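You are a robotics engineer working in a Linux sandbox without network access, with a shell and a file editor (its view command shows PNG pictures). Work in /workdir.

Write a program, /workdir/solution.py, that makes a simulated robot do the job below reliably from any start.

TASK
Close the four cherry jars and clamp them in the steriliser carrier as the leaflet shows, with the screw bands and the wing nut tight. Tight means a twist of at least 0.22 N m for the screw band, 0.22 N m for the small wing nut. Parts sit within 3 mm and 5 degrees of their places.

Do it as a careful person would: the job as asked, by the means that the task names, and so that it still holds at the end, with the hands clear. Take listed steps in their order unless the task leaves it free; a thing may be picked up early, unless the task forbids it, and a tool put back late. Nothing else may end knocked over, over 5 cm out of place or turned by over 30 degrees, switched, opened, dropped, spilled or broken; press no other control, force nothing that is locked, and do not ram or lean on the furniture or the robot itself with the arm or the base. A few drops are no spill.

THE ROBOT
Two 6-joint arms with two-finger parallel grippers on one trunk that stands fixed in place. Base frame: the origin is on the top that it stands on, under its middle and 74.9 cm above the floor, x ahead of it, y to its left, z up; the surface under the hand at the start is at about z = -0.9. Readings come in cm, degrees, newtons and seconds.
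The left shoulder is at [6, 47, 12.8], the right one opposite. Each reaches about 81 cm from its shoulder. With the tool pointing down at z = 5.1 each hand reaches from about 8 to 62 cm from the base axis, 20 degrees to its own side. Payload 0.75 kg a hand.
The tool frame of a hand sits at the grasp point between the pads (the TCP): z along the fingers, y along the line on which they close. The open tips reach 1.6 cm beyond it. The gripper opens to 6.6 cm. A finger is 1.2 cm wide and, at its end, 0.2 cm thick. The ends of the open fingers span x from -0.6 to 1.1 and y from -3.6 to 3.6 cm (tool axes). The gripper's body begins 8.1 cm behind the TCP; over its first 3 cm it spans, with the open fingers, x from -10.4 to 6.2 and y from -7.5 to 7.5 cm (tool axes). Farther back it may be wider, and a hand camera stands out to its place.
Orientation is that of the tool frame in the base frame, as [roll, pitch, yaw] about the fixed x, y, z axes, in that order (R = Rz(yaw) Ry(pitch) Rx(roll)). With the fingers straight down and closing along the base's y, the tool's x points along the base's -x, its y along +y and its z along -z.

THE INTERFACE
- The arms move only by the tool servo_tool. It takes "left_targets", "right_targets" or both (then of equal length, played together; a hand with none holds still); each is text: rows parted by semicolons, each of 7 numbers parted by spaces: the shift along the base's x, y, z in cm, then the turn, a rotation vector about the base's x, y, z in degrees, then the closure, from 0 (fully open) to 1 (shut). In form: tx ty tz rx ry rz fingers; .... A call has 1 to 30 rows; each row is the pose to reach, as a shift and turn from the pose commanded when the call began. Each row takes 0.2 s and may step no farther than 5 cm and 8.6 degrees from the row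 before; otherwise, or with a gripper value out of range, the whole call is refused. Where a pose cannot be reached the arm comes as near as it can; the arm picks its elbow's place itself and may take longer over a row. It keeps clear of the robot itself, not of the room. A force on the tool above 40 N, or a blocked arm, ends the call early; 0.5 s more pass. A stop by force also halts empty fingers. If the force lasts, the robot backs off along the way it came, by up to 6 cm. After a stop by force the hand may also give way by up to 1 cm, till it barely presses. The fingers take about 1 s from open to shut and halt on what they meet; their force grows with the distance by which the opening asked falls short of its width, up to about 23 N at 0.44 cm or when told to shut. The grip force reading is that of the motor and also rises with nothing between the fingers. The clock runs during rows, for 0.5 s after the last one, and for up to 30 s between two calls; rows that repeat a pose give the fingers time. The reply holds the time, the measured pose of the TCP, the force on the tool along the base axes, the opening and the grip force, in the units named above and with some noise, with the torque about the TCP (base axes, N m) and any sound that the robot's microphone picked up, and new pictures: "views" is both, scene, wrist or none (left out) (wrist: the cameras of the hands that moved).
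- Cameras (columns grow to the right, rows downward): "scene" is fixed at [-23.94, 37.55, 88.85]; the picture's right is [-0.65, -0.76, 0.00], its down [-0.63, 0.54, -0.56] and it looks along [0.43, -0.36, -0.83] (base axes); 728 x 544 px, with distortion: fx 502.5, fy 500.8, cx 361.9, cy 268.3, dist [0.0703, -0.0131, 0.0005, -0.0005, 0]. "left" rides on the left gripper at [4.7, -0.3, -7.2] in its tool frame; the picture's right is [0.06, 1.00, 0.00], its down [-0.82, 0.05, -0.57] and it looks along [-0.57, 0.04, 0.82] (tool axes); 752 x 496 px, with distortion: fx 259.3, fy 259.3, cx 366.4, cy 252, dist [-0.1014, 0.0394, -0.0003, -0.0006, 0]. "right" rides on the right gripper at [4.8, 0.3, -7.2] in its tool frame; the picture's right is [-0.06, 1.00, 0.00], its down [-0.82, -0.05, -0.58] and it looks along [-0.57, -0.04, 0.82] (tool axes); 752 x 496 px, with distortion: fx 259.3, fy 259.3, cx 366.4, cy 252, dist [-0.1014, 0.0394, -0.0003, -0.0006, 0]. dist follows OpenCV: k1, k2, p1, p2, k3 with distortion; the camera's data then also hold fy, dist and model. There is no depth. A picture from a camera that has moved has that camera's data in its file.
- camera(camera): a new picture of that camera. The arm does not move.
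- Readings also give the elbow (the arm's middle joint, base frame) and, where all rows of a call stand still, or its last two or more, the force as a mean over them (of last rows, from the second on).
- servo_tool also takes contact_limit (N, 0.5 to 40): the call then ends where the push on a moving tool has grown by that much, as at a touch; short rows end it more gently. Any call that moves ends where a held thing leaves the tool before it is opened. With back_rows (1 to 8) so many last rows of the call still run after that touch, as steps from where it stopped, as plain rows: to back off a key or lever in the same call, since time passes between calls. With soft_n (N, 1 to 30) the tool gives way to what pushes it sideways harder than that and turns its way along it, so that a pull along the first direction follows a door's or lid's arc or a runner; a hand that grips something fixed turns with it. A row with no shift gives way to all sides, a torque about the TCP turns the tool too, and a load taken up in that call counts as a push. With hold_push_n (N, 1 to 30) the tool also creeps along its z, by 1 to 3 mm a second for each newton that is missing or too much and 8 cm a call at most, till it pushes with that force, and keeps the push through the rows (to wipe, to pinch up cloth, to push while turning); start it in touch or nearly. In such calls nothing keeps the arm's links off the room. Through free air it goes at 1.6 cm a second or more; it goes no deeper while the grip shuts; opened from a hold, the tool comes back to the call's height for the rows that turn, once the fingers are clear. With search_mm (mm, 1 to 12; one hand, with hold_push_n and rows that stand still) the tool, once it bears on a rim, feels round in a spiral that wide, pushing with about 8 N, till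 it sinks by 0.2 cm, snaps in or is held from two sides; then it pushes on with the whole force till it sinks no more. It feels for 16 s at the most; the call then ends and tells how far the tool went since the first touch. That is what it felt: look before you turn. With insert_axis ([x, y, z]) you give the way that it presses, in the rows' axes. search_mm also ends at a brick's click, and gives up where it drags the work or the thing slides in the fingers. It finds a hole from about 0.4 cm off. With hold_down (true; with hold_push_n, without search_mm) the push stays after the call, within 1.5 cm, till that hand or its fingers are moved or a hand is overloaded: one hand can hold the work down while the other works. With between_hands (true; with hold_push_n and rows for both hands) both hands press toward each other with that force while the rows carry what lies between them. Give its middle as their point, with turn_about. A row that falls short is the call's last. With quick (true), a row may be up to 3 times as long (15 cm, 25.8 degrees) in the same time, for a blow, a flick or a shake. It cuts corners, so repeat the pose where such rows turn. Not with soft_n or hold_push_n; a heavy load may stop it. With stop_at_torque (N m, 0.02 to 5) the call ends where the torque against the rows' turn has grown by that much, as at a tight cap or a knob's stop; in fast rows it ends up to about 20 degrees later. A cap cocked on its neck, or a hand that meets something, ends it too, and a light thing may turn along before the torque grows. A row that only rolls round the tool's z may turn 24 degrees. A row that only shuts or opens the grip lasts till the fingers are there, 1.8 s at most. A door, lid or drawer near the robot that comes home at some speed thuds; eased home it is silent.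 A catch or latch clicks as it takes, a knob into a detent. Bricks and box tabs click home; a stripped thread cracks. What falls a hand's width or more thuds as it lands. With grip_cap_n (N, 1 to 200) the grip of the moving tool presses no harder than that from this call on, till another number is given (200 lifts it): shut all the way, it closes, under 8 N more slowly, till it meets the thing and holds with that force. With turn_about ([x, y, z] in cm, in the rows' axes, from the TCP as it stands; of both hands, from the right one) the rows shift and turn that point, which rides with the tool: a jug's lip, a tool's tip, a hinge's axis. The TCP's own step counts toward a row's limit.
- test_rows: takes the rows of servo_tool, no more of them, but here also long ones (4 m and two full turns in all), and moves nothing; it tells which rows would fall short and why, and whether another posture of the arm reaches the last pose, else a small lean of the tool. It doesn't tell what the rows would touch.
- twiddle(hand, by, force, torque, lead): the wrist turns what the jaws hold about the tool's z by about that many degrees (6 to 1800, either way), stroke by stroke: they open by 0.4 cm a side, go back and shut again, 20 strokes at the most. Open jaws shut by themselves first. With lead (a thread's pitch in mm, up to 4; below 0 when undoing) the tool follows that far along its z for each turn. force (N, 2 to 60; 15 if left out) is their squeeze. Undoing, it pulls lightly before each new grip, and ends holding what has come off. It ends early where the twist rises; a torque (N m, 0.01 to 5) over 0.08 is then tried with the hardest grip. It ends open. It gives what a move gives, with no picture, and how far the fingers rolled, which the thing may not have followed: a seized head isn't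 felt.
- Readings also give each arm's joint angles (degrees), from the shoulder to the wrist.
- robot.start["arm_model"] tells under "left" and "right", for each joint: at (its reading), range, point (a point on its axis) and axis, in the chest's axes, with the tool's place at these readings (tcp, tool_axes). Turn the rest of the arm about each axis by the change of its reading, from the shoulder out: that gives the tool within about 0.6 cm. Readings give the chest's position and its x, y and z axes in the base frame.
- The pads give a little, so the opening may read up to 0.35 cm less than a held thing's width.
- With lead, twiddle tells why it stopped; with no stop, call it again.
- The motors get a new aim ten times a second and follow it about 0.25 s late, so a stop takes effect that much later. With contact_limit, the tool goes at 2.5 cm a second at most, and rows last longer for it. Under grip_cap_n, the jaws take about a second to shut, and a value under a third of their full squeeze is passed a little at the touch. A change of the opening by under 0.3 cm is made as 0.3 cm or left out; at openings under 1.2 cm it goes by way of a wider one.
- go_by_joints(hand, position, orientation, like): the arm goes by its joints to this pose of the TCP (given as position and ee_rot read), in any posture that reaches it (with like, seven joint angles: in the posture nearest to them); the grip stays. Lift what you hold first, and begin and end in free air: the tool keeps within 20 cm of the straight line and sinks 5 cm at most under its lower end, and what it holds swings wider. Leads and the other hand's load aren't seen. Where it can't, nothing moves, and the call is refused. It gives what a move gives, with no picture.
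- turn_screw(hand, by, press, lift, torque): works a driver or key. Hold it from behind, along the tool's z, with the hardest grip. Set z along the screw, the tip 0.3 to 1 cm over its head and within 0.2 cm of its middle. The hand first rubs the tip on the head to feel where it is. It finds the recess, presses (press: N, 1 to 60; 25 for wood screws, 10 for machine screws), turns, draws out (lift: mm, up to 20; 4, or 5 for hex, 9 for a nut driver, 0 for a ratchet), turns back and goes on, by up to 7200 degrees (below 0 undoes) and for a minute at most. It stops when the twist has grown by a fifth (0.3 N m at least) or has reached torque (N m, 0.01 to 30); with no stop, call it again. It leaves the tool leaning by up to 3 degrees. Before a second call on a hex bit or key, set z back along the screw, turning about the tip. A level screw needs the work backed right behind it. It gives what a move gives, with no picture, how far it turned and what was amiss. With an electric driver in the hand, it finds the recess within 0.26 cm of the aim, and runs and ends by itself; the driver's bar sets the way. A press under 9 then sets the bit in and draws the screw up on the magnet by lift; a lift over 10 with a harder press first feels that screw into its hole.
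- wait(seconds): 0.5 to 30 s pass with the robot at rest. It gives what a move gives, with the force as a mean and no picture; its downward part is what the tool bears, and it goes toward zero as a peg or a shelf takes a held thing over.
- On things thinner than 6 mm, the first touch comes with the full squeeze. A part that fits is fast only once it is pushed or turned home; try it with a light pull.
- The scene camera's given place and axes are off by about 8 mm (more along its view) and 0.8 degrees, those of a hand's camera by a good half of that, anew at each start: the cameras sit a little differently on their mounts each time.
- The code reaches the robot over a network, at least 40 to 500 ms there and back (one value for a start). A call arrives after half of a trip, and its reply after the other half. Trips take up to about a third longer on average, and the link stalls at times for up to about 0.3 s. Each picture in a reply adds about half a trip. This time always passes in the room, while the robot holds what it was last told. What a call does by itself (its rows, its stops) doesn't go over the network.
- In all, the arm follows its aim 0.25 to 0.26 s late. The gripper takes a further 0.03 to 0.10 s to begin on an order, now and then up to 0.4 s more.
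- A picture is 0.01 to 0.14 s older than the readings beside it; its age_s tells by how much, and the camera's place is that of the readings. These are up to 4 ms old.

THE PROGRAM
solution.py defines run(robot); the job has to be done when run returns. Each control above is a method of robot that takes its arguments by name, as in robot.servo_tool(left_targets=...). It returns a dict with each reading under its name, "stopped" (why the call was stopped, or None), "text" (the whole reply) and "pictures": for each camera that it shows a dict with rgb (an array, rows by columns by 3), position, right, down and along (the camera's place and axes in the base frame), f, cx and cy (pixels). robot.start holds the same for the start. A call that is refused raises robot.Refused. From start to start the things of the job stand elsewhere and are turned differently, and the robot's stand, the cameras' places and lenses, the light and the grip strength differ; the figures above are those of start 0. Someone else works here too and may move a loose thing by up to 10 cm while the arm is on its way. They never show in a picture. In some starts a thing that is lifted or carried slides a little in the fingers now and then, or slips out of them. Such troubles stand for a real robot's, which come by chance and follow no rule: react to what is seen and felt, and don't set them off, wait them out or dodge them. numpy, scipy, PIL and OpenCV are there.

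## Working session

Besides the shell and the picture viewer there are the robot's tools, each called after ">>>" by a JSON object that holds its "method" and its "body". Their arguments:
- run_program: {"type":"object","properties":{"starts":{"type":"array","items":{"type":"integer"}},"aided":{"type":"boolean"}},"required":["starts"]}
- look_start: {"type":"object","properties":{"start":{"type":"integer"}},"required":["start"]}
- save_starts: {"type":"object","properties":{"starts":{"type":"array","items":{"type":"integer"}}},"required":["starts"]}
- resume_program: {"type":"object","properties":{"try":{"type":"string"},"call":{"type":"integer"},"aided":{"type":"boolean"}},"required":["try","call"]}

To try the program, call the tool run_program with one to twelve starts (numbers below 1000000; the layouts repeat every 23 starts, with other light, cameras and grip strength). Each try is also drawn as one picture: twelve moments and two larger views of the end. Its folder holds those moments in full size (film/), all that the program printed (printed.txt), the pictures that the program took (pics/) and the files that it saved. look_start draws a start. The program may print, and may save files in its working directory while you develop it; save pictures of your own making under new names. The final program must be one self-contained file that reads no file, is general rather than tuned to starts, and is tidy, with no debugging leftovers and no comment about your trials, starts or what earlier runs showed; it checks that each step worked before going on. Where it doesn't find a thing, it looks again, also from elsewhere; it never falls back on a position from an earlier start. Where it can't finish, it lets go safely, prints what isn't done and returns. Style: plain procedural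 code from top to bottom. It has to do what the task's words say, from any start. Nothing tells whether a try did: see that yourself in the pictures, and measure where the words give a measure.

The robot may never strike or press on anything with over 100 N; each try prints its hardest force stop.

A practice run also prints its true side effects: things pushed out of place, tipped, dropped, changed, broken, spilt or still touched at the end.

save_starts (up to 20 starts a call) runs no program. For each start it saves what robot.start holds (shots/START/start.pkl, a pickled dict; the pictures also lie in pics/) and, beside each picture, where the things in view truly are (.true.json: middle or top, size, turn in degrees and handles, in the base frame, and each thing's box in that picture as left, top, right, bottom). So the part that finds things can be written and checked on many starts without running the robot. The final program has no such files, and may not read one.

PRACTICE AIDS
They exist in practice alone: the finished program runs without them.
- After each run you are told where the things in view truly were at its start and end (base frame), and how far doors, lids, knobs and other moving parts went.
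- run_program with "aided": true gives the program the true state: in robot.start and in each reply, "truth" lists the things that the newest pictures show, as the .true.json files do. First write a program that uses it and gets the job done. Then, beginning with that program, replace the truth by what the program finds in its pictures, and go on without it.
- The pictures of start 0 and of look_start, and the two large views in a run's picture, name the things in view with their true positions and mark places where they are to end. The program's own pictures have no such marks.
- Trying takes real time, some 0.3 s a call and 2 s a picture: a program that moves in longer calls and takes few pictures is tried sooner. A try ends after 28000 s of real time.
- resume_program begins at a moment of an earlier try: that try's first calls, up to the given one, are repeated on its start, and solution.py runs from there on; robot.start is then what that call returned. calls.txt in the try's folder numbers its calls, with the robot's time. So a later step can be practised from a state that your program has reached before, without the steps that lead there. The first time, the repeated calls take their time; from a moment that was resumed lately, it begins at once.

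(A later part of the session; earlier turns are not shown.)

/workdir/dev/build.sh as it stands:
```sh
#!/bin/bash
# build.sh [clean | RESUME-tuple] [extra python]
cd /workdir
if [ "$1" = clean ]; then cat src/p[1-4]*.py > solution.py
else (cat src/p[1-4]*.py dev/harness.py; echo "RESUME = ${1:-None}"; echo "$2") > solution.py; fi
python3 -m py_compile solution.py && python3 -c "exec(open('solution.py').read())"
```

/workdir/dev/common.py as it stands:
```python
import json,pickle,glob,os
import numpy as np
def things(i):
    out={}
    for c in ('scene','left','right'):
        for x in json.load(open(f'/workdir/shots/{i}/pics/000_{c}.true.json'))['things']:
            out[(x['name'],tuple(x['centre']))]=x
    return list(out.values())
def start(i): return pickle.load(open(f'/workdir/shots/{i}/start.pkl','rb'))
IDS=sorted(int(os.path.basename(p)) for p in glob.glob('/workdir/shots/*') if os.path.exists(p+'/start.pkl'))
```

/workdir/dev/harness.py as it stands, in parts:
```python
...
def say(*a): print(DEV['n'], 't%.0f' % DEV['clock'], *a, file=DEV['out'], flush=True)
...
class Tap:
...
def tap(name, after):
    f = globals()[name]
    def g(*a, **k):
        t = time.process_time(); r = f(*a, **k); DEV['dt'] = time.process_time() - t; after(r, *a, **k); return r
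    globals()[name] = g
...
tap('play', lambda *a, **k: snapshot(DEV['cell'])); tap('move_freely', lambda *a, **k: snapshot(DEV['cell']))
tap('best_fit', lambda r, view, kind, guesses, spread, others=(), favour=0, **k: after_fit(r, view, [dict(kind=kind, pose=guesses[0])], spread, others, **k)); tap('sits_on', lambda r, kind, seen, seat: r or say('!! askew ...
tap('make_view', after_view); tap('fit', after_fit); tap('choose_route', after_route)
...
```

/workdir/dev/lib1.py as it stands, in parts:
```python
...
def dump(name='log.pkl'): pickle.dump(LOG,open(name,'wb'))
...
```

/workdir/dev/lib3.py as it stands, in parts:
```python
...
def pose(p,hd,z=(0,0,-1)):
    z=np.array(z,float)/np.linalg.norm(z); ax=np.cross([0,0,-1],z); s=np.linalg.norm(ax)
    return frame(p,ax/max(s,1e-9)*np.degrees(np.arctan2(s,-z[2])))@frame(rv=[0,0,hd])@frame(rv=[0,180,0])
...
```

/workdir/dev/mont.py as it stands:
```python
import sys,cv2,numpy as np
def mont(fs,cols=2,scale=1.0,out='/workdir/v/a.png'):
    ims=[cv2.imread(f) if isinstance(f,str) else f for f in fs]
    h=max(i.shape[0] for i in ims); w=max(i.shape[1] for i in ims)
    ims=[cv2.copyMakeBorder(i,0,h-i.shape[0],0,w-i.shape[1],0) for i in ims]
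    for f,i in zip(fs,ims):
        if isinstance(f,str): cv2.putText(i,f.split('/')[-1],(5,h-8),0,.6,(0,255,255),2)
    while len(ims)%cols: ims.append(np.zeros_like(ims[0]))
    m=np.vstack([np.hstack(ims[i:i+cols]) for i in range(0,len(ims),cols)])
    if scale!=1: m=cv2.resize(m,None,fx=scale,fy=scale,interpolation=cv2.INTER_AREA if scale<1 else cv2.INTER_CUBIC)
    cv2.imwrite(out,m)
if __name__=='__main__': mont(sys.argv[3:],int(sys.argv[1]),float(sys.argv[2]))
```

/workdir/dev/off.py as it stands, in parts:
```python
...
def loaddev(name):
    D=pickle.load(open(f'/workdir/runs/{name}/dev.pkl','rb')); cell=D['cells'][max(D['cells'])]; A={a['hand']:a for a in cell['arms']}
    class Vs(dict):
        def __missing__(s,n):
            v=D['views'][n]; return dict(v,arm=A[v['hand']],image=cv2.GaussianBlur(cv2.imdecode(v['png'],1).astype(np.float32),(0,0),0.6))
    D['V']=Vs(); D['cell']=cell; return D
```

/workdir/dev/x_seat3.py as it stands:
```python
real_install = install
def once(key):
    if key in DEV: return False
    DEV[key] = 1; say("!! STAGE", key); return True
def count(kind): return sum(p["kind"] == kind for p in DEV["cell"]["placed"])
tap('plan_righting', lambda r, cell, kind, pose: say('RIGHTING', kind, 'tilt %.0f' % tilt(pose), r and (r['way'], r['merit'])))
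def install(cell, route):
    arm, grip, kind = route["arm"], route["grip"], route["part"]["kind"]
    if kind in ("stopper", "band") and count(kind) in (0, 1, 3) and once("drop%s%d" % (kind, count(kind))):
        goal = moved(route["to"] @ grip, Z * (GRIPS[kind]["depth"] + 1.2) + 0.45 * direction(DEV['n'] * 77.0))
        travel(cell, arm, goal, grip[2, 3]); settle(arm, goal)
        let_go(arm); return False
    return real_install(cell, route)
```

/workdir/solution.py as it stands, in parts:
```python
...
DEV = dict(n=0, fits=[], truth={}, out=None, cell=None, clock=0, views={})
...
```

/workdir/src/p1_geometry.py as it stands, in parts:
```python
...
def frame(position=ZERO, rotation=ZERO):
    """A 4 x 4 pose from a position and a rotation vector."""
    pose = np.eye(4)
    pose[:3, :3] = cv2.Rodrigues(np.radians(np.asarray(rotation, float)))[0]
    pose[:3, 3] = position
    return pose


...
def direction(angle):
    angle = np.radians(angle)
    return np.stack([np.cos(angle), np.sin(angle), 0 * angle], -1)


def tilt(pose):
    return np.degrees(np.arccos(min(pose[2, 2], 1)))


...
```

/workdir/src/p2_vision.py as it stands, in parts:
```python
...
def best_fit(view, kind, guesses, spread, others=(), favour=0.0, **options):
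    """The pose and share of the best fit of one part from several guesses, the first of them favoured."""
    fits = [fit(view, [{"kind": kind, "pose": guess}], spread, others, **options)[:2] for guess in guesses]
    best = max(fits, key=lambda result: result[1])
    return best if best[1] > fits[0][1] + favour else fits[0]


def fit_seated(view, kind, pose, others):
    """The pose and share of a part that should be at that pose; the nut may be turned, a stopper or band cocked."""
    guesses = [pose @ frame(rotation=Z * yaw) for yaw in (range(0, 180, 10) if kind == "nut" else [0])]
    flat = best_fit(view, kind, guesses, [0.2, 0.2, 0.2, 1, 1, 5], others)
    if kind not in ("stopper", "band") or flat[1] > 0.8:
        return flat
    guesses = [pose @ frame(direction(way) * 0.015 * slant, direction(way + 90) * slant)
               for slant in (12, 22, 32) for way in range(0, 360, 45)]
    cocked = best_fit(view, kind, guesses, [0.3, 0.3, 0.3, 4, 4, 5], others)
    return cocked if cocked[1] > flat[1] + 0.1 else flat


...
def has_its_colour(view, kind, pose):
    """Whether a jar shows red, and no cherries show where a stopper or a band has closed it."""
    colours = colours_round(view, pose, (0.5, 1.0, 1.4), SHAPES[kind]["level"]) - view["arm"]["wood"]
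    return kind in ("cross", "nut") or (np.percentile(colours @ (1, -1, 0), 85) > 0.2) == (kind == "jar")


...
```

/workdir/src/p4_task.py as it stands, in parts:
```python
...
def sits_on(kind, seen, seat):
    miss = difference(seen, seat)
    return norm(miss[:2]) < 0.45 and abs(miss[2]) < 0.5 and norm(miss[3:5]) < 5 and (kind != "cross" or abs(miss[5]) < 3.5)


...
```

```bash
cd /workdir; python3 - <<'E'
s=open('dev/harness.py').read()
old="; tap('plan_righting', lambda r, cell, pose: say('RIGHTING', pose[:3, 3], r and (r['way'], r['merit'], r['to'][:2, 3])))"
assert old in s
s=s.replace(old,"; tap('plan_righting', lambda r, cell, kind, pose: say('RIGHTING', kind, 'tilt %.0f' % tilt(pose), r and (r['way'], r['merit'], r['to'][:2, 3])))")
open('dev/harness.py','w').write(s)
s=open('dev/x_seat3.py').read()
s='\n'.join(l for l in s.split('\n') if not l.startswith("tap('plan_righting'"))
open('dev/x_seat3.py','w').write(s)
E
cat > dev/t68.py <<'E'
from off import *
import glob, collections, pickle
for f in ("p3_motion","p4_task"): exec(open(f"/workdir/src/{f}.py").read())
from multiprocessing import Pool
def work(run):
    out=[]
    try: D=loaddev(run)
    except FileNotFoundError: return out
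    done=set()
    for f in D['fits']:
        kind=f['parts'][0]['kind']
        if not (f['where'].endswith('inspect') or f['where'].endswith('inspect>fit_seated')) or len(f['parts'])>1 or kind not in('stopper','band') or f['n'] in done: continue
        done.add(f['n'])
        v=D['V'][f['n']]; g=f['parts'][0]['pose']
        t=[t for t in v['truth'] if kind in t['name'] and norm(t['centre'][:2]-g[:2,3])<2.5]
        cls='empty' if not t else 'seated' if t[0]['tilt']<5 else 'cocked'
        flat=best_fit(v,kind,[g],[0.2, 0.2, 0.2, 1, 1, 5],f['others']); ck=flat
        if flat[1]<=0.8:
            guesses = [g @ frame(direction(way) * 0.015 * slant, direction(way + 90) * slant) for slant in (12, 22, 32) for way in range(0, 360, 45)]
            ck = best_fit(v, kind, guesses, [0.3, 0.3, 0.3, 4, 4, 5], f['others'])
        out.append((run,f['n'],kind,cls,'search' in f['where'],t[0]['tilt'] if t else -1,flat[1],sits_on(kind,flat[0],g),has_its_colour(v,kind,flat[0]),ck[1],sits_on(kind,ck[0],g),has_its_colour(v,kind,ck[0]),tilt(ck[0])))
    return out
with Pool(2) as P: R=sum(P.map(work,[r.split('/')[-1] for r in sorted(glob.glob('../runs/04[0-5]_*')+glob.glob('../runs/032_*'))],1),[])
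pickle.dump(R,open('t68.pkl','wb'))
for r in R:
    if r[6]<=0.8 and (r[2]=='stopper' or r[3]!='seated' or r[9]>r[6]+0.02): print(*[('%.2f'%x if isinstance(x,float) else x) for x in r])
print(collections.Counter((r[2],r[3]) for r in R))
E
cd dev; time OMP_NUM_THREADS=1 python3 t68.py
```

```text
032_start36 198 stopper seated False 0 0.77 True True 0.79 True True 1.01
032_start37 218 stopper seated False 1 0.75 True True 0.78 True True 0.99
032_start37 247 stopper seated False 0 0.68 True True 0.59 False True 10.98
041_start36 273 stopper empty True -1 0.35 True False 0.59 False False 33.92
041_start36 275 stopper empty True -1 0.53 False False 0.62 False False 27.45
041_start36 277 stopper empty True -1 0.57 False False 0.70 False False 31.03
041_start36 279 stopper empty True -1 0.43 False False 0.51 False False 9.78
041_start36 281 stopper empty True -1 0.28 True False 0.63 False False 24.13
041_start36 283 stopper empty True -1 0.54 False False 0.63 False False 28.38
041_start36 311 stopper seated True 0 0.77 True True 0.78 True True 0.92
041_start36 403 stopper seated True 2 0.79 True True 0.84 True True 2.82
041_start36 590 band empty True -1 0.37 True True 0.42 False True 12.45
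041_start36 592 band empty True -1 0.22 True True 0.47 False True 11.27
041_start36 594 band empty True -1 0.36 False True 0.47 False True 22.20
041_start36 596 band empty True -1 0.35 True True 0.39 False True 30.84
041_start36 598 band empty True -1 0.41 True True 0.42 False True 12.26
041_start36 600 band empty True -1 0.32 True True 0.44 False True 11.68
041_start39 337 stopper empty True -1 0.53 True False 0.63 False False 34.00
041_start39 339 stopper empty True -1 0.61 False False 0.65 False False 7.87
041_start39 341 stopper empty True -1 0.57 False False 0.68 False False 23.24
041_start39 343 stopper empty True -1 0.55 True False 0.64 False False 19.60
041_start39 345 stopper empty True -1 0.56 True False 0.66 False False 23.80
041_start39 347 stopper empty True -1 0.59 False False 0.72 False False 33.24
041_start39 409 stopper cocked True 13 0.56 True True 0.92 False True 12.31
041_start39 411 stopper cocked True 13 0.60 True True 0.92 False True 10.40
041_start39 413 stopper cocked True 13 0.69 True True 0.95 False True 12.19
041_start39 821 band empty True -1 0.35 True True 0.41 False True 11.95
041_start39 823 band empty True -1 0.40 True True 0.47 False True 31.95
041_start39 825 band empty True -1 0.36 True True 0.48 False True 12.40
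041_start39 827 band empty True -1 0.37 True True 0.47 False True 20.42
041_start39 829 band empty True -1 0.32 True True 0.49 False True 6.59
041_start39 831 band empty True -1 0.42 True True 0.59 False True 21.19
041_start41 324 stopper empty True -1 0.46 True False 0.57 False False 21.78
041_start41 326 stopper empty True -1 0.41 True False 0.60 False False 15.46
041_start41 328 stopper empty True -1 0.47 True False 0.63 False False 22.63
041_start41 330 stopper empty True -1 0.50 True False 0.58 False False 12.10
041_start41 332 stopper empty True -1 0.60 True False 0.65 False False 9.71
041_start41 334 stopper empty True -1 0.56 False False 0.74 False False 27.15
041_start41 398 stopper cocked True 10 0.65 True True 0.82 False True 7.47
041_start41 595 band empty True -1 0.38 True True 0.54 False True 13.11
041_start41 597 band empty True -1 0.36 True True 0.54 False True 24.11
041_start41 599 band empty True -1 0.48 False True 0.61 False True 15.57
041_start41 737 band empty True -1 0.36 True True 0.54 False True 34.38
041_start41 739 band empty True -1 0.49 False True 0.57 False True 15.05
041_start41 741 band empty True -1 0.57 False True 0.59 False True 11.13
041_start41 922 band cocked True 33 0.48 True True 0.91 False True 33.49
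041_start41 924 band cocked True 33 0.47 True True 0.91 False True 33.74
041_start41 926 band cocked True 33 0.47 True True 0.95 False True 33.45
041_start41 953 band cocked True 33 0.45 False True 0.90 False True 33.83
041_start41 955 band cocked True 33 0.44 False True 0.86 False True 34.14
041_start41 957 band cocked True 33 0.41 True True 0.83 False True 34.59
041_start41 984 band cocked True 33 0.51 False True 0.89 False True 33.98
041_start41 986 band cocked True 33 0.51 False True 0.91 False True 33.92
041_start41 988 band cocked True 33 0.50 True True 0.93 False True 33.78
041_start41 1015 band cocked True 33 0.47 True True 0.80 False True 34.28
041_start41 1017 band cocked True 33 0.47 True True 0.92 False True 33.60
041_start41 1019 band cocked True 33 0.50 True True 0.95 False True 33.27
041_start41 1046 band cocked True 33 0.44 True True 0.93 False True 33.78
041_start41 1048 band cocked True 33 0.52 True True 0.87 False True 33.81
041_start41 1050 band cocked True 33 0.49 True True 0.88 False True 34.33
041_start41 1077 band cocked True 33 0.43 False True 0.85 False True 34.11
041_start41 1079 band cocked True 33 0.50 True True 0.92 False True 33.50
041_start41 1081 band cocked True 33 0.54 True True 0.90 False True 33.73
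041_start41 1108 band cocked True 33 0.40 True True 0.86 False True 33.65
041_start41 1110 band cocked True 33 0.45 True True 0.92 False True 33.71
041_start41 1112 band cocked True 33 0.54 True True 0.85 False True 34.56
041_start48 326 stopper empty True -1 0.42 False False 0.58 False False 35.80
041_start48 328 stopper empty True -1 0.58 True False 0.66 False False 17.24
041_start48 330 stopper empty True -1 0.52 False False 0.72 False False 26.71
041_start48 332 stopper empty True -1 0.43 True False 0.61 False False 23.95
041_start48 334 stopper empty True -1 0.50 False False 0.62 False False 30.81
041_start48 336 stopper empty True -1 0.50 False False 0.70 False False 29.28
041_start48 383 stopper seated False 0 0.78 True True 0.82 True True 1.13
041_start48 625 band empty True -1 0.42 False True 0.59 False True 28.97
041_start48 627 band empty True -1 0.49 False True 0.59 False True 15.25
041_start48 629 band empty True -1 0.58 False True 0.59 False True 14.51
041_start48 631 band empty True -1 0.41 True True 0.51 False True 31.95
041_start48 633 band empty True -1 0.42 True True 0.59 False True 7.93
041_start48 635 band empty True -1 0.42 True True 0.57 False True 13.41
042_start36 234 stopper seated False 1 0.77 True True 0.77 True True 0.87
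042_start48 218 stopper seated False 0 0.77 True True 0.79 True True 0.78
042_start48 249 stopper seated False 0 0.64 True True 0.64 True True 0.28
043_start36 287 stopper empty True -1 0.44 True False 0.54 False False 34.42
043_start36 289 stopper empty True -1 0.39 False False 0.60 False False 26.81
043_start36 291 stopper empty True -1 0.54 False False 0.67 False False 30.73
043_start36 293 stopper empty True -1 0.43 True False 0.48 False False 33.52
043_start36 295 stopper empty True -1 0.50 False False 0.60 False False 28.24
043_start36 297 stopper empty True -1 0.54 False False 0.64 False False 21.94
043_start36 533 band empty True -1 0.39 True True 0.45 False True 11.64
043_start36 535 band empty True -1 0.35 True True 0.46 False True 11.66
043_start36 537 band empty True -1 0.38 True True 0.46 False True 34.79
043_start36 539 band empty True -1 0.35 True True 0.35 False True 8.11
043_start36 541 band empty True -1 0.32 True True 0.45 False True 33.29
043_start36 543 band empty True -1 0.34 True True 0.55 False True 37.43
043_start39 272 stopper empty True -1 0.51 True False 0.64 False False 34.34
043_start39 274 stopper empty True -1 0.54 False False 0.69 False False 33.25
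043_start39 276 stopper empty True -1 0.62 False False 0.71 False False 31.30
043_start39 279 stopper empty True -1 0.62 True False 0.61 False False 19.40
043_start39 281 stopper empty True -1 0.60 True False 0.69 False False 32.75
043_start39 283 stopper empty True -1 0.65 True False 0.72 False False 31.58
043_start39 622 band empty True -1 0.28 True True 0.48 False True 10.95
043_start39 624 band empty True -1 0.34 True True 0.45 False True 7.98
043_start39 626 band empty True -1 0.36 True True 0.46 False True 25.19
043_start39 628 band empty True -1 0.37 False False 0.46 False False 20.25
043_start39 630 band empty True -1 0.43 True False 0.55 False False 9.57
043_start39 632 band empty True -1 0.54 True False 0.57 False False 10.58
043_start39 836 band empty True -1 0.44 False True 0.54 False True 20.36
043_start39 838 band empty True -1 0.50 False True 0.54 False True 7.63
043_start39 840 band empty True -1 0.50 False True 0.52 False True 9.85
043_start39 881 band empty True -1 0.47 True True 0.51 False True 20.21
043_start39 883 band empty True -1 0.50 False True 0.51 False True 14.08
043_start39 885 band empty True -1 0.45 False True 0.54 False True 16.17
043_start39 917 band empty True -1 0.35 False True 0.51 False True 11.33
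043_start39 919 band empty True -1 0.44 False True 0.52 False True 18.24
043_start39 921 band empty True -1 0.56 False True 0.51 False True 8.66
043_start39 953 band empty True -1 0.49 False True 0.51 False True 12.99
043_start39 955 band empty True -1 0.45 False True 0.54 False True 13.30
043_start39 957 band empty True -1 0.55 False True 0.59 False True 20.77
043_start39 1022 band empty True -1 0.43 False True 0.51 False True 18.82
043_start39 1024 band empty True -1 0.58 False True 0.54 False True 12.31
043_start39 1026 band empty True -1 0.52 False True 0.53 False True 20.10
043_start41 256 stopper empty True -1 0.44 True False 0.62 False False 24.54
043_start41 258 stopper empty True -1 0.42 True False 0.58 False False 15.22
043_start41 260 stopper empty True -1 0.55 True False 0.68 False False 28.33
043_start41 262 stopper empty True -1 0.57 True False 0.68 False False 35.16
043_start41 264 stopper empty True -1 0.50 False False 0.68 False False 26.47
043_start41 266 stopper empty True -1 0.50 False False 0.71 False False 25.80
043_start41 330 stopper cocked True 17 0.50 True True 0.84 False True 15.47
043_start41 332 stopper cocked True 17 0.64 True True 0.92 False True 15.67
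043_start41 542 band empty True -1 0.46 True True 0.45 False True 9.99
043_start41 544 band empty True -1 0.42 True True 0.50 False True 31.26
043_start41 546 band empty True -1 0.44 True True 0.58 False True 16.07
043_start41 665 band empty True -1 0.42 True True 0.60 False True 10.06
043_start41 667 band empty True -1 0.41 True True 0.59 False True 14.47
043_start41 669 band empty True -1 0.48 True True 0.58 False True 17.91
043_start41 921 band empty True -1 0.33 True True 0.43 False True 13.83
043_start41 923 band empty True -1 0.37 True True 0.47 False True 15.55
043_start41 925 band empty True -1 0.43 True True 0.52 False True 32.70
043_start48 252 stopper empty True -1 0.53 False False 0.59 False False 35.44
043_start48 254 stopper empty True -1 0.57 True False 0.66 False False 29.40
043_start48 256 stopper empty True -1 0.56 False False 0.68 False False 17.77
043_start48 258 stopper empty True -1 0.41 False False 0.63 False False 23.30
043_start48 260 stopper empty True -1 0.57 True False 0.65 False False 29.01
043_start48 262 stopper empty True -1 0.46 False False 0.71 False False 29.17
043_start48 550 band empty True -1 0.53 True True 0.58 False True 17.29
043_start48 552 band empty True -1 0.59 False True 0.57 False True 18.43
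043_start48 554 band empty True -1 0.47 False True 0.57 False True 11.42
043_start48 556 band empty True -1 0.42 True True 0.52 False True 33.28
043_start48 558 band empty True -1 0.41 True True 0.50 False True 27.58
043_start48 560 band empty True -1 0.41 True True 0.55 False True 36.07
043_start48 857 band empty True -1 0.41 True True 0.53 False True 40.56
043_start48 859 band empty True -1 0.51 False True 0.52 False True 16.04
043_start48 861 band empty True -1 0.38 True True 0.51 False True 9.04
043_start48 888 band empty True -1 0.38 True True 0.47 False True 20.28
043_start48 890 band empty True -1 0.54 False True 0.53 False True 10.38
043_start48 892 band empty True -1 0.39 True True 0.58 False True 13.39
043_start48 959 band empty True -1 0.39 True True 0.50 False True 11.12
043_start48 961 band empty True -1 0.47 True True 0.50 False True 11.49
043_start48 963 band empty True -1 0.42 True True 0.51 False True 12.52
044_start36 277 stopper empty True -1 0.48 True False 0.56 False False 32.57
044_start36 279 stopper empty True -1 0.48 False False 0.62 False False 10.51
044_start36 281 stopper empty True -1 0.58 False False 0.70 False False 30.73
044_start36 283 stopper empty True -1 0.44 True False 0.57 False False 33.66
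044_start36 285 stopper empty True -1 0.30 False False 0.68 False False 10.21
044_start36 287 stopper empty True -1 0.51 False False 0.71 False False 11.55
044_start36 353 stopper cocked True 16 0.59 True True 0.91 False True 14.40
044_start36 392 stopper cocked True 16 0.62 False True 0.64 False True 3.94
044_start36 443 stopper seated True 0 0.79 True True 0.82 True True 0.80
044_start36 627 band empty True -1 0.31 True True 0.41 False True 14.18
044_start36 629 band empty True -1 0.33 True True 0.52 False True 12.23
044_start36 631 band empty True -1 0.37 False True 0.49 False True 11.65
044_start36 633 band empty True -1 0.38 True True 0.39 False True 29.89
044_start36 635 band empty True -1 0.38 True True 0.40 False True 22.77
044_start36 637 band empty True -1 0.38 True True 0.51 False True 10.02
044_start39 265 stopper empty True -1 0.54 True False 0.70 False False 24.34
044_start39 267 stopper empty True -1 0.52 False False 0.65 False False 29.84
044_start39 269 stopper empty True -1 0.61 False False 0.72 False False 22.71
044_start39 272 stopper empty True -1 0.44 True False 0.64 False False 27.44
044_start39 274 stopper empty True -1 0.61 True False 0.67 False False 23.25
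044_start39 276 stopper empty True -1 0.51 True False 0.68 False False 24.22
044_start39 336 stopper cocked True 12 0.57 True True 0.90 False True 10.57
044_start39 376 stopper cocked True 14 0.53 True True 0.78 False True 12.79
044_start39 420 stopper cocked True 17 0.52 True True 0.93 False True 15.87
044_start39 459 stopper cocked True 18 0.49 True True 0.71 False True 11.53
044_start39 503 stopper cocked True 21 0.60 True True 0.77 False True 15.16
044_start39 505 stopper cocked True 21 0.59 True True 0.90 False True 19.18
044_start39 507 stopper cocked True 21 0.65 True True 0.96 False True 19.32
044_start39 546 stopper cocked True 25 0.50 False True 0.51 False True 10.21
044_start39 548 stopper cocked True 25 0.51 False True 0.75 False True 15.05
044_start39 550 stopper cocked True 25 0.60 False True 0.98 False True 21.43
044_start39 576 stopper cocked True 25 0.48 True True 0.48 False True 7.03
044_start39 578 stopper cocked True 25 0.51 False True 0.65 False True 11.93
044_start39 580 stopper cocked True 25 0.52 False True 0.98 False True 22.87
044_start41 268 stopper empty True -1 0.43 True False 0.58 False False 23.17
044_start41 270 stopper empty True -1 0.42 True False 0.59 False False 20.02
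044_start41 272 stopper empty True -1 0.54 True False 0.68 False False 10.84
044_start41 274 stopper empty True -1 0.47 True False 0.57 False False 31.03
044_start41 276 stopper empty True -1 0.56 False False 0.66 False False 26.48
044_start41 278 stopper empty True -1 0.58 False False 0.72 False False 21.41
044_start41 498 band empty True -1 0.42 True True 0.54 False True 7.25
044_start41 500 band empty True -1 0.48 True True 0.53 False True 13.72
044_start41 502 band empty True -1 0.60 True True 0.56 False True 13.26
044_start41 607 band empty True -1 0.41 True True 0.48 False True 15.33
044_start41 609 band empty True -1 0.43 False True 0.50 False True 22.71
044_start41 611 band empty True -1 0.44 False True 0.54 False True 36.65
044_start48 280 stopper empty True -1 0.42 True False 0.57 False False 32.96
044_start48 282 stopper empty True -1 0.57 True False 0.60 False False 7.28
044_start48 284 stopper empty True -1 0.62 True False 0.68 False False 30.50
044_start48 286 stopper empty True -1 0.48 True False 0.56 False False 23.02
044_start48 288 stopper empty True -1 0.55 False False 0.69 False False 29.17
044_start48 290 stopper empty True -1 0.46 True False 0.67 False False 19.41
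044_start48 557 band empty True -1 0.55 False True 0.56 False True 18.38
044_start48 559 band empty True -1 0.61 False True 0.60 False True 15.39
044_start48 561 band empty True -1 0.53 False True 0.59 False True 19.52
044_start48 563 band empty True -1 0.39 True True 0.52 False True 33.25
044_start48 565 band empty True -1 0.42 True True 0.57 False True 35.27
044_start48 567 band empty True -1 0.41 True True 0.54 False True 13.79
044_start48 814 band cocked True 36 0.47 True True 0.61 False True 34.61
044_start48 816 band cocked True 36 0.50 True True 0.70 False True 34.98
044_start48 818 band cocked True 36 0.49 True True 0.89 False True 35.90
044_start48 845 band cocked True 36 0.46 True True 0.86 False True 36.31
044_start48 847 band cocked True 36 0.45 True True 0.88 False True 36.18
044_start48 849 band cocked True 36 0.48 True True 0.89 False True 36.35
044_start48 876 band cocked True 36 0.43 True True 0.74 False True 35.47
044_start48 878 band cocked True 36 0.48 True True 0.91 False True 35.84
044_start48 880 band cocked True 36 0.51 True True 0.88 False True 36.20
044_start48 907 band cocked True 36 0.40 True True 0.73 False True 35.36
044_start48 909 band cocked True 36 0.36 True True 0.90 False True 36.32
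044_start48 911 band cocked True 36 0.50 True True 0.84 False True 36.45
044_start48 938 band cocked True 36 0.45 True True 0.70 False True 35.27
044_start48 940 band cocked True 36 0.51 True True 0.86 False True 35.89
044_start48 942 band cocked True 36 0.42 False True 0.90 False True 36.10
044_start48 969 band cocked True 36 0.47 True True 0.73 False True 34.77
044_start48 971 band cocked True 36 0.50 True True 0.91 False True 36.03
044_start48 973 band cocked True 36 0.51 True True 0.86 False True 36.46
044_start48 1000 band cocked True 36 0.43 False True 0.73 False True 35.05
044_start48 1002 band cocked True 36 0.50 True True 0.87 False True 36.09
044_start48 1004 band cocked True 36 0.46 True True 0.87 False True 36.43
045_start36 193 stopper empty True -1 0.46 True False 0.54 False False 17.49
045_start36 195 stopper empty True -1 0.54 False False 0.65 False False 31.30
045_start36 197 stopper empty True -1 0.53 False False 0.67 False False 20.36
045_start36 199 stopper empty True -1 0.39 True False 0.56 False False 33.33
045_start36 201 stopper empty True -1 0.52 False False 0.64 False False 21.41
045_start36 203 stopper empty True -1 0.59 False False 0.67 False False 10.43
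045_start36 206 stopper cocked True 22 0.56 True True 0.63 False True 15.32
045_start36 208 stopper cocked True 22 0.65 True True 0.69 False True 17.94
045_start36 210 stopper cocked True 22 0.67 True True 0.73 False True 16.61
045_start36 212 stopper empty True -1 0.37 False False 0.63 False False 29.42
045_start36 214 stopper empty True -1 0.35 False False 0.65 False False 24.04
045_start36 216 stopper empty True -1 0.48 False False 0.68 False False 19.24
045_start36 289 stopper empty True -1 0.48 True False 0.56 False False 32.43
045_start36 291 stopper empty True -1 0.52 False False 0.59 False False 13.25
045_start36 293 stopper empty True -1 0.55 False False 0.68 False False 19.19
045_start36 295 stopper empty True -1 0.38 True False 0.55 False False 25.06
045_start36 297 stopper empty True -1 0.46 False False 0.66 False False 8.37
045_start36 299 stopper empty True -1 0.57 False False 0.67 False False 21.56
045_start36 302 stopper empty True -1 0.47 False False 0.58 False False 18.14
045_start36 304 stopper empty True -1 0.40 False False 0.61 False False 20.44
045_start36 306 stopper empty True -1 0.56 False False 0.67 False False 28.44
045_start36 308 stopper empty True -1 0.50 False False 0.59 False False 30.33
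045_start36 310 stopper empty True -1 0.35 False False 0.64 False False 21.41
045_start36 312 stopper empty True -1 0.42 False False 0.70 False False 12.56
045_start36 381 stopper empty True -1 0.40 True False 0.54 False False 16.89
045_start36 383 stopper empty True -1 0.51 True False 0.71 False False 31.47
045_start36 385 stopper empty True -1 0.53 False False 0.72 False False 19.64
045_start36 387 stopper empty True -1 0.48 True False 0.57 False False 34.06
045_start36 389 stopper empty True -1 0.47 False False 0.65 False False 23.93
045_start36 391 stopper empty True -1 0.54 False False 0.72 False False 24.18
045_start36 394 stopper cocked True 15 0.61 True True 0.96 False True 14.21
045_start39 198 stopper empty True -1 0.42 True False 0.58 False False 31.17
045_start39 200 stopper empty True -1 0.56 False False 0.64 False False 26.17
045_start39 202 stopper empty True -1 0.45 False False 0.70 False False 28.70
045_start39 205 stopper cocked True 11 0.50 True True 0.89 False True 10.34
045_start41 187 stopper empty True -1 0.55 True False 0.61 False False 30.30
045_start41 189 stopper empty True -1 0.68 False False 0.63 False False 8.24
045_start41 191 stopper empty True -1 0.55 True False 0.72 False False 20.14
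045_start41 197 stopper empty True -1 0.40 False False 0.57 False False 33.73
045_start41 199 stopper empty True -1 0.43 True False 0.65 False False 33.10
045_start41 201 stopper empty True -1 0.54 True False 0.70 False False 30.72
045_start41 203 stopper empty True -1 0.50 True False 0.61 False False 27.45
045_start41 205 stopper empty True -1 0.41 True False 0.65 False False 2.97
045_start41 207 stopper empty True -1 0.42 False False 0.68 False False 19.37
045_start41 240 stopper empty True -1 0.54 True False 0.60 False False 20.69
045_start41 242 stopper empty True -1 0.66 False False 0.65 False False 25.84
045_start41 244 stopper empty True -1 0.61 True False 0.69 False False 20.79
045_start41 246 stopper empty True -1 0.38 True False 0.59 False False 29.61
045_start41 248 stopper empty True -1 0.47 True False 0.63 False False 14.24
045_start41 250 stopper empty True -1 0.54 True False 0.69 False False 28.11
045_start41 252 stopper empty True -1 0.47 True False 0.65 False False 27.19
045_start41 254 stopper empty True -1 0.53 False False 0.63 False False 23.55
045_start41 256 stopper empty True -1 0.51 False False 0.70 False False 32.83
045_start41 300 stopper cocked True 8 0.72 True True 0.88 False True 7.74
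045_start48 183 stopper empty True -1 0.48 True False 0.59 False False 23.03
045_start48 185 stopper empty True -1 0.61 True False 0.63 False False 31.09
045_start48 187 stopper empty True -1 0.61 True False 0.73 False False 29.77
045_start48 189 stopper empty True -1 0.50 False False 0.62 False False 13.11
045_start48 191 stopper empty True -1 0.56 True False 0.65 False False 15.13
045_start48 193 stopper empty True -1 0.52 False False 0.71 False False 19.32
045_start48 196 stopper cocked True 15 0.70 True True 0.82 False True 13.24
Counter({('band', 'seated'): 745, ('stopper', 'empty'): 126, ('stopper', 'seated'): 109, ('band', 'empty'): 93, ('band', 'cocked'): 42, ('stopper', 'cocked'): 28})
real	1m38.815s
user	3m9.350s
sys	0m2.976s
```

```bash
cd /workdir; sed -i 's/return cocked if cocked\[1\] > flat\[1\] + 0.1 else flat/return cocked if cocked[1] > flat[1] + 0.02 else flat/' src/p2_vision.py; grep -n "return cocked" src/p2_vision.py; dev/build.sh None "$(cat dev/x_seat3.py)"; echo built
```

```text
229:    return cocked if cocked[1] > flat[1] + 0.02 else flat
built
```

>>> {"method": "run_program", "body": {"starts": [36,39,41,48], "aided": true}}

```text
start 36: the program ran to its end; ended at 2116 s after 1288 calls; force stops 0; side effects: canner band0 on the floor; picture: runs/046_start36/film.png
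truly, at the start (base frame, cm): small cherry jar middle [49.5, 0.4, 2.8], turned 106.0 degrees; glass stopper middle [43.7, -18.8, 0.1], turned -171.0 degrees; small cherry jar middle [28.7, 48.1, 2.8], turned 86.0 degrees; glass stopper middle [34.4, -13.1, 0.1], turned -64.0 degrees; small cherry jar middle [25.9, 16.7, 2.8], turned 3.0 degrees; glass stopper middle [51.8, -29.9, 0.1], turned 140.0 degrees; small cherry jar middle [4.9, 27.8, 2.8], turned 178.0 degrees; glass stopper middle [32.6, -24.0, 0.1], turned -80.0 degrees; hold-down cross middle [40.7, 25.8, 0.3], turned -94.0 degrees; screw band middle [23.1, -31.6, 0.0], turned -113.0 degrees; screw band middle [41.1, -35.3, 0.0], turned 83.0 degrees; screw band middle [7.5, -17.3, 0.0], turned -166.0 degrees; screw band middle [24.4, -17.1, 0.0], turned 108.0 degrees; small wing nut middle [18.1, 19.4, 0.1], turned -109.0 degrees; steriliser carrier middle [29.0, 2.0, 5.4], turned -84.0 degrees; leaflet middle [68.1, 15.7, 12.4], turned -82.0 degrees
truly, at the end (base frame, cm): small cherry jar middle [33.7, -1.8, 3.6], turned 127.0 degrees; glass stopper middle [32.7, 6.7, 7.6], turned 114.0 degrees; small cherry jar middle [24.3, 5.8, 3.6], turned 7.0 degrees; glass stopper middle [25.3, -2.8, 7.5], turned -109.0 degrees; small cherry jar middle [32.7, 6.7, 3.6], turned 70.0 degrees; glass stopper middle [24.3, 5.8, 7.5], turned -152.0 degrees; small cherry jar middle [25.3, -2.7, 3.6], turned 120.0 degrees; glass stopper middle [33.7, -1.8, 7.5], turned -90.0 degrees; hold-down cross middle [40.7, 25.8, 0.3], turned -94.0 degrees; screw band middle [24.3, 5.8, 7.0], turned -50.0 degrees; screw band middle [33.7, -1.8, 7.0], turned -150.0 degrees; screw band middle [25.3, -2.7, 7.0], turned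 -136.0 degrees; small wing nut middle [18.1, 19.4, 0.1], turned -109.0 degrees
A stopper is missing or would not go in; looking over the table again.
A stopper is missing or would not go in; looking over the table again.
A stopper is missing or would not go in; looking over the table again.
A band is missing or would not go in; looking over the table again.
A band is tight at 0.37 N m.
A band is missing or would not go in; looking over the table again.
A band is tight at 0.37 N m.
A band is tight at 0.37 N m.
A band is missing or would not go in; looking over the table again.
A band is missing or would not go in; looking over the table again.
A band is missing or would not go in; looking over the table again.
A band is missing or would not go in; looking over the table again.
A band is missing or would not go in; looking over the table again.
A band is missing or would not go in; looking over the table again.
A band is missing or would not go in; looking over the table again.
Not done, as a band could not be put in its place. Still to be fitted: 1 x band, 1 x cross, 1 x nut

start 39: the program ran to its end; ended at 2050 s after 1310 calls; force stops 0; side effects: none; picture: runs/046_start39/film.png
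truly, at the start (base frame, cm): small cherry jar middle [23.6, 15.2, 3.1], turned -86.0 degrees; glass stopper middle [21.5, -39.9, 0.5], turned -1.0 degrees; small cherry jar middle [6.7, 8.9, 3.1], turned 39.0 degrees; glass stopper middle [32.1, -20.2, 0.5], turned 130.0 degrees; small cherry jar middle [53.1, 21.0, 3.1], turned -16.0 degrees; glass stopper middle [23.6, -21.4, 0.5], turned 168.0 degrees; small cherry jar middle [22.7, 24.7, 3.1], turned -150.0 degrees; glass stopper middle [31.3, -31.0, 0.5], turned 38.0 degrees; hold-down cross middle [36.4, 19.7, 0.6], turned 85.0 degrees; screw band middle [12.0, -28.3, 0.3], turned -153.0 degrees; screw band middle [11.4, -12.5, 0.3], turned -81.0 degrees; screw band middle [45.6, -10.1, 0.3], turned -114.0 degrees; screw band middle [51.1, -22.8, 0.3], turned -104.0 degrees; small wing nut middle [14.0, 20.3, 0.4], turned 72.0 degrees; steriliser carrier middle [28.4, -3.2, 5.8], turned -94.0 degrees; leaflet middle [72.2, 4.6, 12.8], turned -89.0 degrees
truly, at the end (base frame, cm): small cherry jar middle [32.7, 0.6, 3.9], turned -61.0 degrees; glass stopper middle [24.5, 1.2, 7.9], turned 67.0 degrees; small cherry jar middle [32.2, -7.8, 3.9], turned -11.0 degrees; glass stopper middle [32.1, -7.8, 8.1], turned -87.0 degrees; small cherry jar middle [24.5, 1.1, 3.9], turned -67.0 degrees; glass stopper middle [32.7, 0.6, 7.9], turned 31.0 degrees; small cherry jar middle [23.8, -7.3, 3.9], turned -122.0 degrees; glass stopper middle [23.8, -7.2, 7.9], turned 7.0 degrees; hold-down cross middle [36.4, 19.7, 0.6], turned 85.0 degrees; screw band middle [24.5, 1.1, 7.4], turned 16.0 degrees; screw band middle [23.8, -7.3, 7.4], turned 17.0 degrees; screw band middle [23.5, -3.1, 4.6], turned 22.0 degrees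; screw band middle [32.7, 0.6, 7.4], turned -24.0 degrees; small wing nut middle [14.0, 20.3, 0.4], turned 72.0 degrees
A stopper is missing or would not go in; looking over the table again.
A stopper is missing or would not go in; looking over the table again.
A stopper is missing or would not go in; looking over the table again.
A stopper is missing or would not go in; looking over the table again.
A band is missing or would not go in; looking over the table again.
A band is tight at 0.29 N m.
A band is missing or would not go in; looking over the table again.
A band is tight at 0.35 N m.
A band is tight at 0.37 N m.
A band is missing or would not go in; looking over the table again.
A band is missing or would not go in; looking over the table again.
A band is missing or would not go in; looking over the table again.
A band is missing or would not go in; looking over the table again.
A band is missing or would not go in; looking over the table again.
A band is missing or would not go in; looking over the table again.
A band is missing or would not go in; looking over the table again.
Not done, as a band could not be put in its place. Still to be fitted: 1 x band, 1 x cross, 1 x nut

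start 41: the program ran to its end; ended at 2510 s after 1620 calls; force stops 0; side effects: none; picture: runs/046_start41/film.png
truly, at the start (base frame, cm): small cherry jar middle [32.3, 21.2, 3.2], turned -171.0 degrees; glass stopper middle [10.9, -2.4, 0.5], turned -101.0 degrees; small cherry jar middle [9.4, 12.7, 3.2], turned 117.0 degrees; glass stopper middle [36.4, -17.3, 0.5], turned 119.0 degrees; small cherry jar middle [36.8, 50.5, 3.2], turned 142.0 degrees; glass stopper middle [54.4, 15.6, 0.5], turned -144.0 degrees; small cherry jar middle [18.2, 34.7, 3.2], turned 23.0 degrees; glass stopper middle [54.7, -20.9, 0.5], turned -176.0 degrees; hold-down cross middle [49.5, 37.1, 0.7], turned -91.0 degrees; screw band middle [26.8, -23.2, 0.4], turned 90.0 degrees; screw band middle [28.7, -37.5, 0.4], turned -74.0 degrees; screw band middle [13.8, -17.2, 0.4], turned -7.0 degrees; screw band middle [47.0, -13.0, 0.4], turned -2.0 degrees; small wing nut middle [23.5, 49.8, 0.5], turned 71.0 degrees; steriliser carrier middle [31.6, 4.5, 5.9], turned -91.0 degrees; leaflet middle [73.5, 6.6, 12.9], turned -91.0 degrees
truly, at the end (base frame, cm): small cherry jar middle [36.0, 8.7, 4.0], turned -159.0 degrees; glass stopper middle [36.1, 8.6, 7.9], turned -151.0 degrees; small cherry jar middle [35.6, 0.2, 4.0], turned 74.0 degrees; glass stopper middle [35.6, 0.2, 7.9], turned 136.0 degrees; small cherry jar middle [27.2, 0.4, 4.0], turned 17.0 degrees; glass stopper middle [27.4, 9.0, 7.9], turned 130.0 degrees; small cherry jar middle [27.5, 9.0, 4.0], turned -60.0 degrees; glass stopper middle [27.2, 0.5, 7.9], turned -145.0 degrees; hold-down cross middle [31.6, 4.6, 10.0], turned -137.0 degrees; screw band middle [35.6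, 0.2, 7.4], turned -37.0 degrees; screw band middle [36.0, 8.7, 7.4], turned 134.0 degrees; screw band middle [27.5, 9.0, 7.4], turned 129.0 degrees; screw band middle [27.2, 0.4, 7.4], turned 166.0 degrees; small wing nut middle [31.6, 4.6, 12.0], turned 80.0 degrees
A stopper is missing or would not go in; looking over the table again.
A stopper is missing or would not go in; looking over the table again.
A stopper is missing or would not go in; looking over the table again.
A band is missing or would not go in; looking over the table again.
A band is missing or would not go in; looking over the table again.
A band is tight at 0.35 N m.
A band is missing or would not go in; looking over the table again.
A band is tight at 0.35 N m.
A band is tight at 0.36 N m.
A band is missing or would not go in; looking over the table again.
A band is missing or would not go in; looking over the table again.
A band is missing or would not go in; looking over the table again.
A band is tight at 0.34 N m.
The left arm halted: stopped in row 15 (left hand): the held thing left the tool; the commanded pose is now the measured one
A nut is tight at 0.42 N m.
Done: the jars are closed and clamped.

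start 48: the program ran to its end; ended at 2190 s after 1437 calls; force stops 0; side effects: none; picture: runs/046_start48/film.png
truly, at the start (base frame, cm): small cherry jar middle [10.0, 2.8, 2.7], turned 47.0 degrees; glass stopper middle [35.1, -32.0, 0.1], turned 61.0 degrees; small cherry jar middle [31.4, 42.1, 2.7], turned -173.0 degrees; glass stopper middle [3.2, -17.0, 0.1], turned -136.0 degrees; small cherry jar middle [48.8, 5.1, 2.7], turned 122.0 degrees; glass stopper middle [59.3, 7.7, 0.1], turned -61.0 degrees; small cherry jar middle [20.8, 21.0, 2.7], turned -24.0 degrees; glass stopper middle [53.4, -26.0, 0.1], turned 175.0 degrees; hold-down cross middle [53.8, 26.4, 0.2], turned 95.0 degrees; screw band middle [26.9, -21.7, -0.1], turned 75.0 degrees; screw band middle [16.0, -27.3, -0.1], turned -124.0 degrees; screw band middle [39.2, -10.6, -0.1], turned -157.0 degrees; screw band middle [43.5, -25.4, -0.1], turned 164.0 degrees; small wing nut middle [38.7, 23.3, 0.0], turned 136.0 degrees; steriliser carrier middle [31.0, 5.1, 5.4], turned -87.0 degrees; leaflet middle [75.1, 17.7, 12.4], turned -85.0 degrees
truly, at the end (base frame, cm): small cherry jar middle [34.9, 9.7, 3.5], turned 74.0 degrees; glass stopper middle [27.0, 0.7, 7.5], turned 66.0 degrees; small cherry jar middle [35.3, 1.2, 3.5], turned 177.0 degrees; glass stopper middle [26.4, 9.1, 7.5], turned 152.0 degrees; small cherry jar middle [26.4, 9.2, 3.5], turned 63.0 degrees; glass stopper middle [34.8, 9.7, 7.5], turned -142.0 degrees; small cherry jar middle [27.0, 0.6, 3.5], turned -79.0 degrees; glass stopper middle [35.3, 1.2, 7.5], turned -172.0 degrees; hold-down cross middle [30.9, 5.2, 9.5], turned 49.0 degrees; screw band middle [27.0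, 0.6, 7.0], turned -137.0 degrees; screw band middle [26.4, 9.2, 7.0], turned -74.0 degrees; screw band middle [34.9, 9.7, 7.0], turned -68.0 degrees; screw band middle [35.3, 1.2, 7.0], turned 27.0 degrees; small wing nut middle [30.9, 5.2, 11.5], turned -172.0 degrees
A stopper is missing or would not go in; looking over the table again.
A stopper is missing or would not go in; looking over the table again.
A stopper is missing or would not go in; looking over the table again.
A stopper is missing or would not go in; looking over the table again.
A band is missing or would not go in; looking over the table again.
A band is tight at 0.32 N m.
A band is missing or would not go in; looking over the table again.
A band is tight at 0.36 N m.
A band is tight at 0.37 N m.
A band is missing or would not go in; looking over the table again.
A band is tight at 0.36 N m.
A nut is tight at 0.40 N m.
Done: the jars are closed and clamped.
```

```bash
cd /workdir; for s in 36 39 41 48; do echo == $s; grep -E "STAGE|RIGHTING|!! |INSPECT" runs/046_start$s/trace.txt | grep -v "INSPECT.*None" | grep -E "STAGE|RIGHTING|!! " | cut -c1-170; done
```

```text
== 36
154 t294 !! STAGE dropstopper0
201 t378 !! askew search_seats [ 0.42 -0.08  0.23 -3.09 -9.97  1.82]
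201 t378 RIGHTING stopper tilt 10 (('stopper', 'left', -0.4364457268320052), 1.8653850955332658, array([24., 18.]))
263 t485 !! STAGE dropstopper1
297 t547 !! askew search_seats [-0.05  0.53  0.21 13.05  1.38 -1.79]
297 t547 RIGHTING stopper tilt 13 (('stopper', 'left', 13.125643214006091), 2.4023812618732574, array([24., 18.]))
384 t689 !! STAGE dropstopper3
416 t748 !! askew search_seats [  0.46   0.32   0.21   7.76 -12.11  -0.67]
416 t748 RIGHTING stopper tilt 14 (('stopper', 'left', 14.388225879700386), 2.2728568664315, array([24., 18.]))
469 t835 !! STAGE dropband0
475 t846 !! survey>scan>travel None {'heard': 'thud, thud'}
697 t1164 !! STAGE dropband1
742 t1248 !! askew search_seats [  0.34   0.18   0.18 -21.93  28.7   -2.41]
742 t1248 RIGHTING band tilt 36 (('band', 'left', -26.116038426797097), 1.1081144030784968, array([30., 24.]))
== 39
158 t293 !! STAGE dropstopper0
197 t362 !! askew search_seats [-0.31 -0.06  0.26 -0.45  9.99  0.66]
197 t362 RIGHTING stopper tilt 10 (('stopper', 'right', 9.997230503761687), 2.403984868852201, array([ 22., -18.]))
289 t508 !! STAGE dropstopper1
327 t575 !! askew search_seats [-0.19 -0.37  0.11 -8.7   1.69  1.09]
327 t575 RIGHTING stopper tilt 9 (('stopper', 'right', -8.865396653436502), 2.3184229385729234, array([ 30., -22.]))
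406 t695 !! STAGE dropstopper3
439 t752 !! askew search_seats [-0.49 -0.47  0.27 -8.48 13.24  1.04]
439 t752 RIGHTING stopper tilt 16 (('stopper', 'left', -15.720426044808953), 1.2230133256751325, array([20., 18.]))
497 t838 !! STAGE dropband0
538 t911 !! askew search_seats [  0.34   0.06   0.2  -10.73  34.49  -4.15]
538 t911 RIGHTING band tilt 36 (('band', 'right', 46.112271103812866), 0.9308905295974632, array([ 36., -30.]))
770 t1211 !! STAGE dropband1
== 41
150 t271 !! STAGE dropstopper0
186 t336 !! askew search_seats [-0.13  0.34  0.22 10.79  3.34  0.1 ]
186 t336 RIGHTING stopper tilt 11 (('stopper', 'right', 11.292225968528374), 2.349258320586315, array([ 24., -16.]))
253 t451 !! STAGE dropstopper1
284 t507 !! askew search_seats [ 0.45  0.16  0.18  3.38 -7.49  1.15]
284 t507 RIGHTING stopper tilt 8 (('stopper', 'left', 8.217895357041515), 2.4394331421005018, array([28., 22.]))
369 t635 !! STAGE dropstopper3
401 t691 !! askew search_seats [ -0.36  -0.47   0.29 -10.82   7.81   0.46]
401 t691 RIGHTING stopper tilt 13 (('stopper', 'left', -33.34690818857163), 1.1188756924953869, array([10., 14.]))
451 t766 !! STAGE dropband0
735 t1208 !! STAGE dropband1
1110 t1720 !! STAGE dropband3
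1147 t1784 !! askew search_seats [ -0.2   -0.29   0.24 -13.77  10.02   2.68]
1147 t1784 RIGHTING band tilt 17 (('band', 'left', -17.03099699910098), 1.1942179158440354, array([12., 14.]))
1456 t2266 !! screw_home>run_down>turn_by stopped in row 15 (left hand): the held thing left the tool; the commanded pose is now the measured one {}
== 48
158 t286 !! STAGE dropstopper0
204 t365 !! askew search_seats [  0.11  -0.51   0.29 -12.19  -3.    -0.06]
204 t365 RIGHTING stopper tilt 13 (('stopper', 'left', -22.558454533687083), 2.1742535645964938, array([12., 14.]))
270 t470 !! STAGE dropstopper1
308 t537 !! askew search_seats [ -0.06  -0.41   0.25 -10.07   1.22   0.88]
308 t537 RIGHTING stopper tilt 10 (('stopper', 'right', 10.144191500789777), 2.4153393462474337, array([ 16., -14.]))
427 t728 !! STAGE dropstopper3
471 t806 !! STAGE dropband0
515 t882 !! askew search_seats [-0.1  -0.18 -0.09 25.89 -9.49  2.77]
515 t882 RIGHTING band tilt 28 (('band', 'right', -27.56909519988821), 2.34856197096321, array([ 16., -16.]))
697 t1127 !! STAGE dropband1
741 t1198 !! askew search_seats [ 0.21  0.03  0.23 -9.94 24.38 -1.39]
741 t1198 RIGHTING band tilt 26 (('band', 'left', 16.324538518386536), 1.8778421516205148, array([14., 14.]))
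1008 t1560 !! STAGE dropband3
```

```bash
cd /workdir; cp -r src src_046; dev/build.sh clean; cp solution.py dev/final_047.py; python3 - <<'E'
import ast,re
s=open('solution.py').read(); t=ast.parse(s)
names=[n.name for n in t.body if isinstance(n,ast.FunctionDef)]
for n in t.body:
    if isinstance(n,ast.Assign):
        for x in ast.walk(n.targets[0]):
            if isinstance(x,ast.Name): names.append(x.id)
print('unused',[n for n in names if len(re.findall(r'\b'+n+r'\b',s))<2])
print(len(s.split('\n')),max(map(len,s.split('\n'))))
print([l for l in s.split('\n') if re.search(r'truth|open\(|pickle|trial|debug|DEV',l)])
E
cd dev; time OMP_NUM_THREADS=1 python3 smoke.py 3 0.0 | tail -5
```

```text
unused []
1380 131
[]
A band is tight at 0.47 N m.
A band is tight at 0.47 N m.
A nut is tight at 0.43 N m.
Done: the jars are closed and clamped.
541 calls 678.8000000000067
real	0m17.439s
user	0m17.226s
sys	0m0.204s
```

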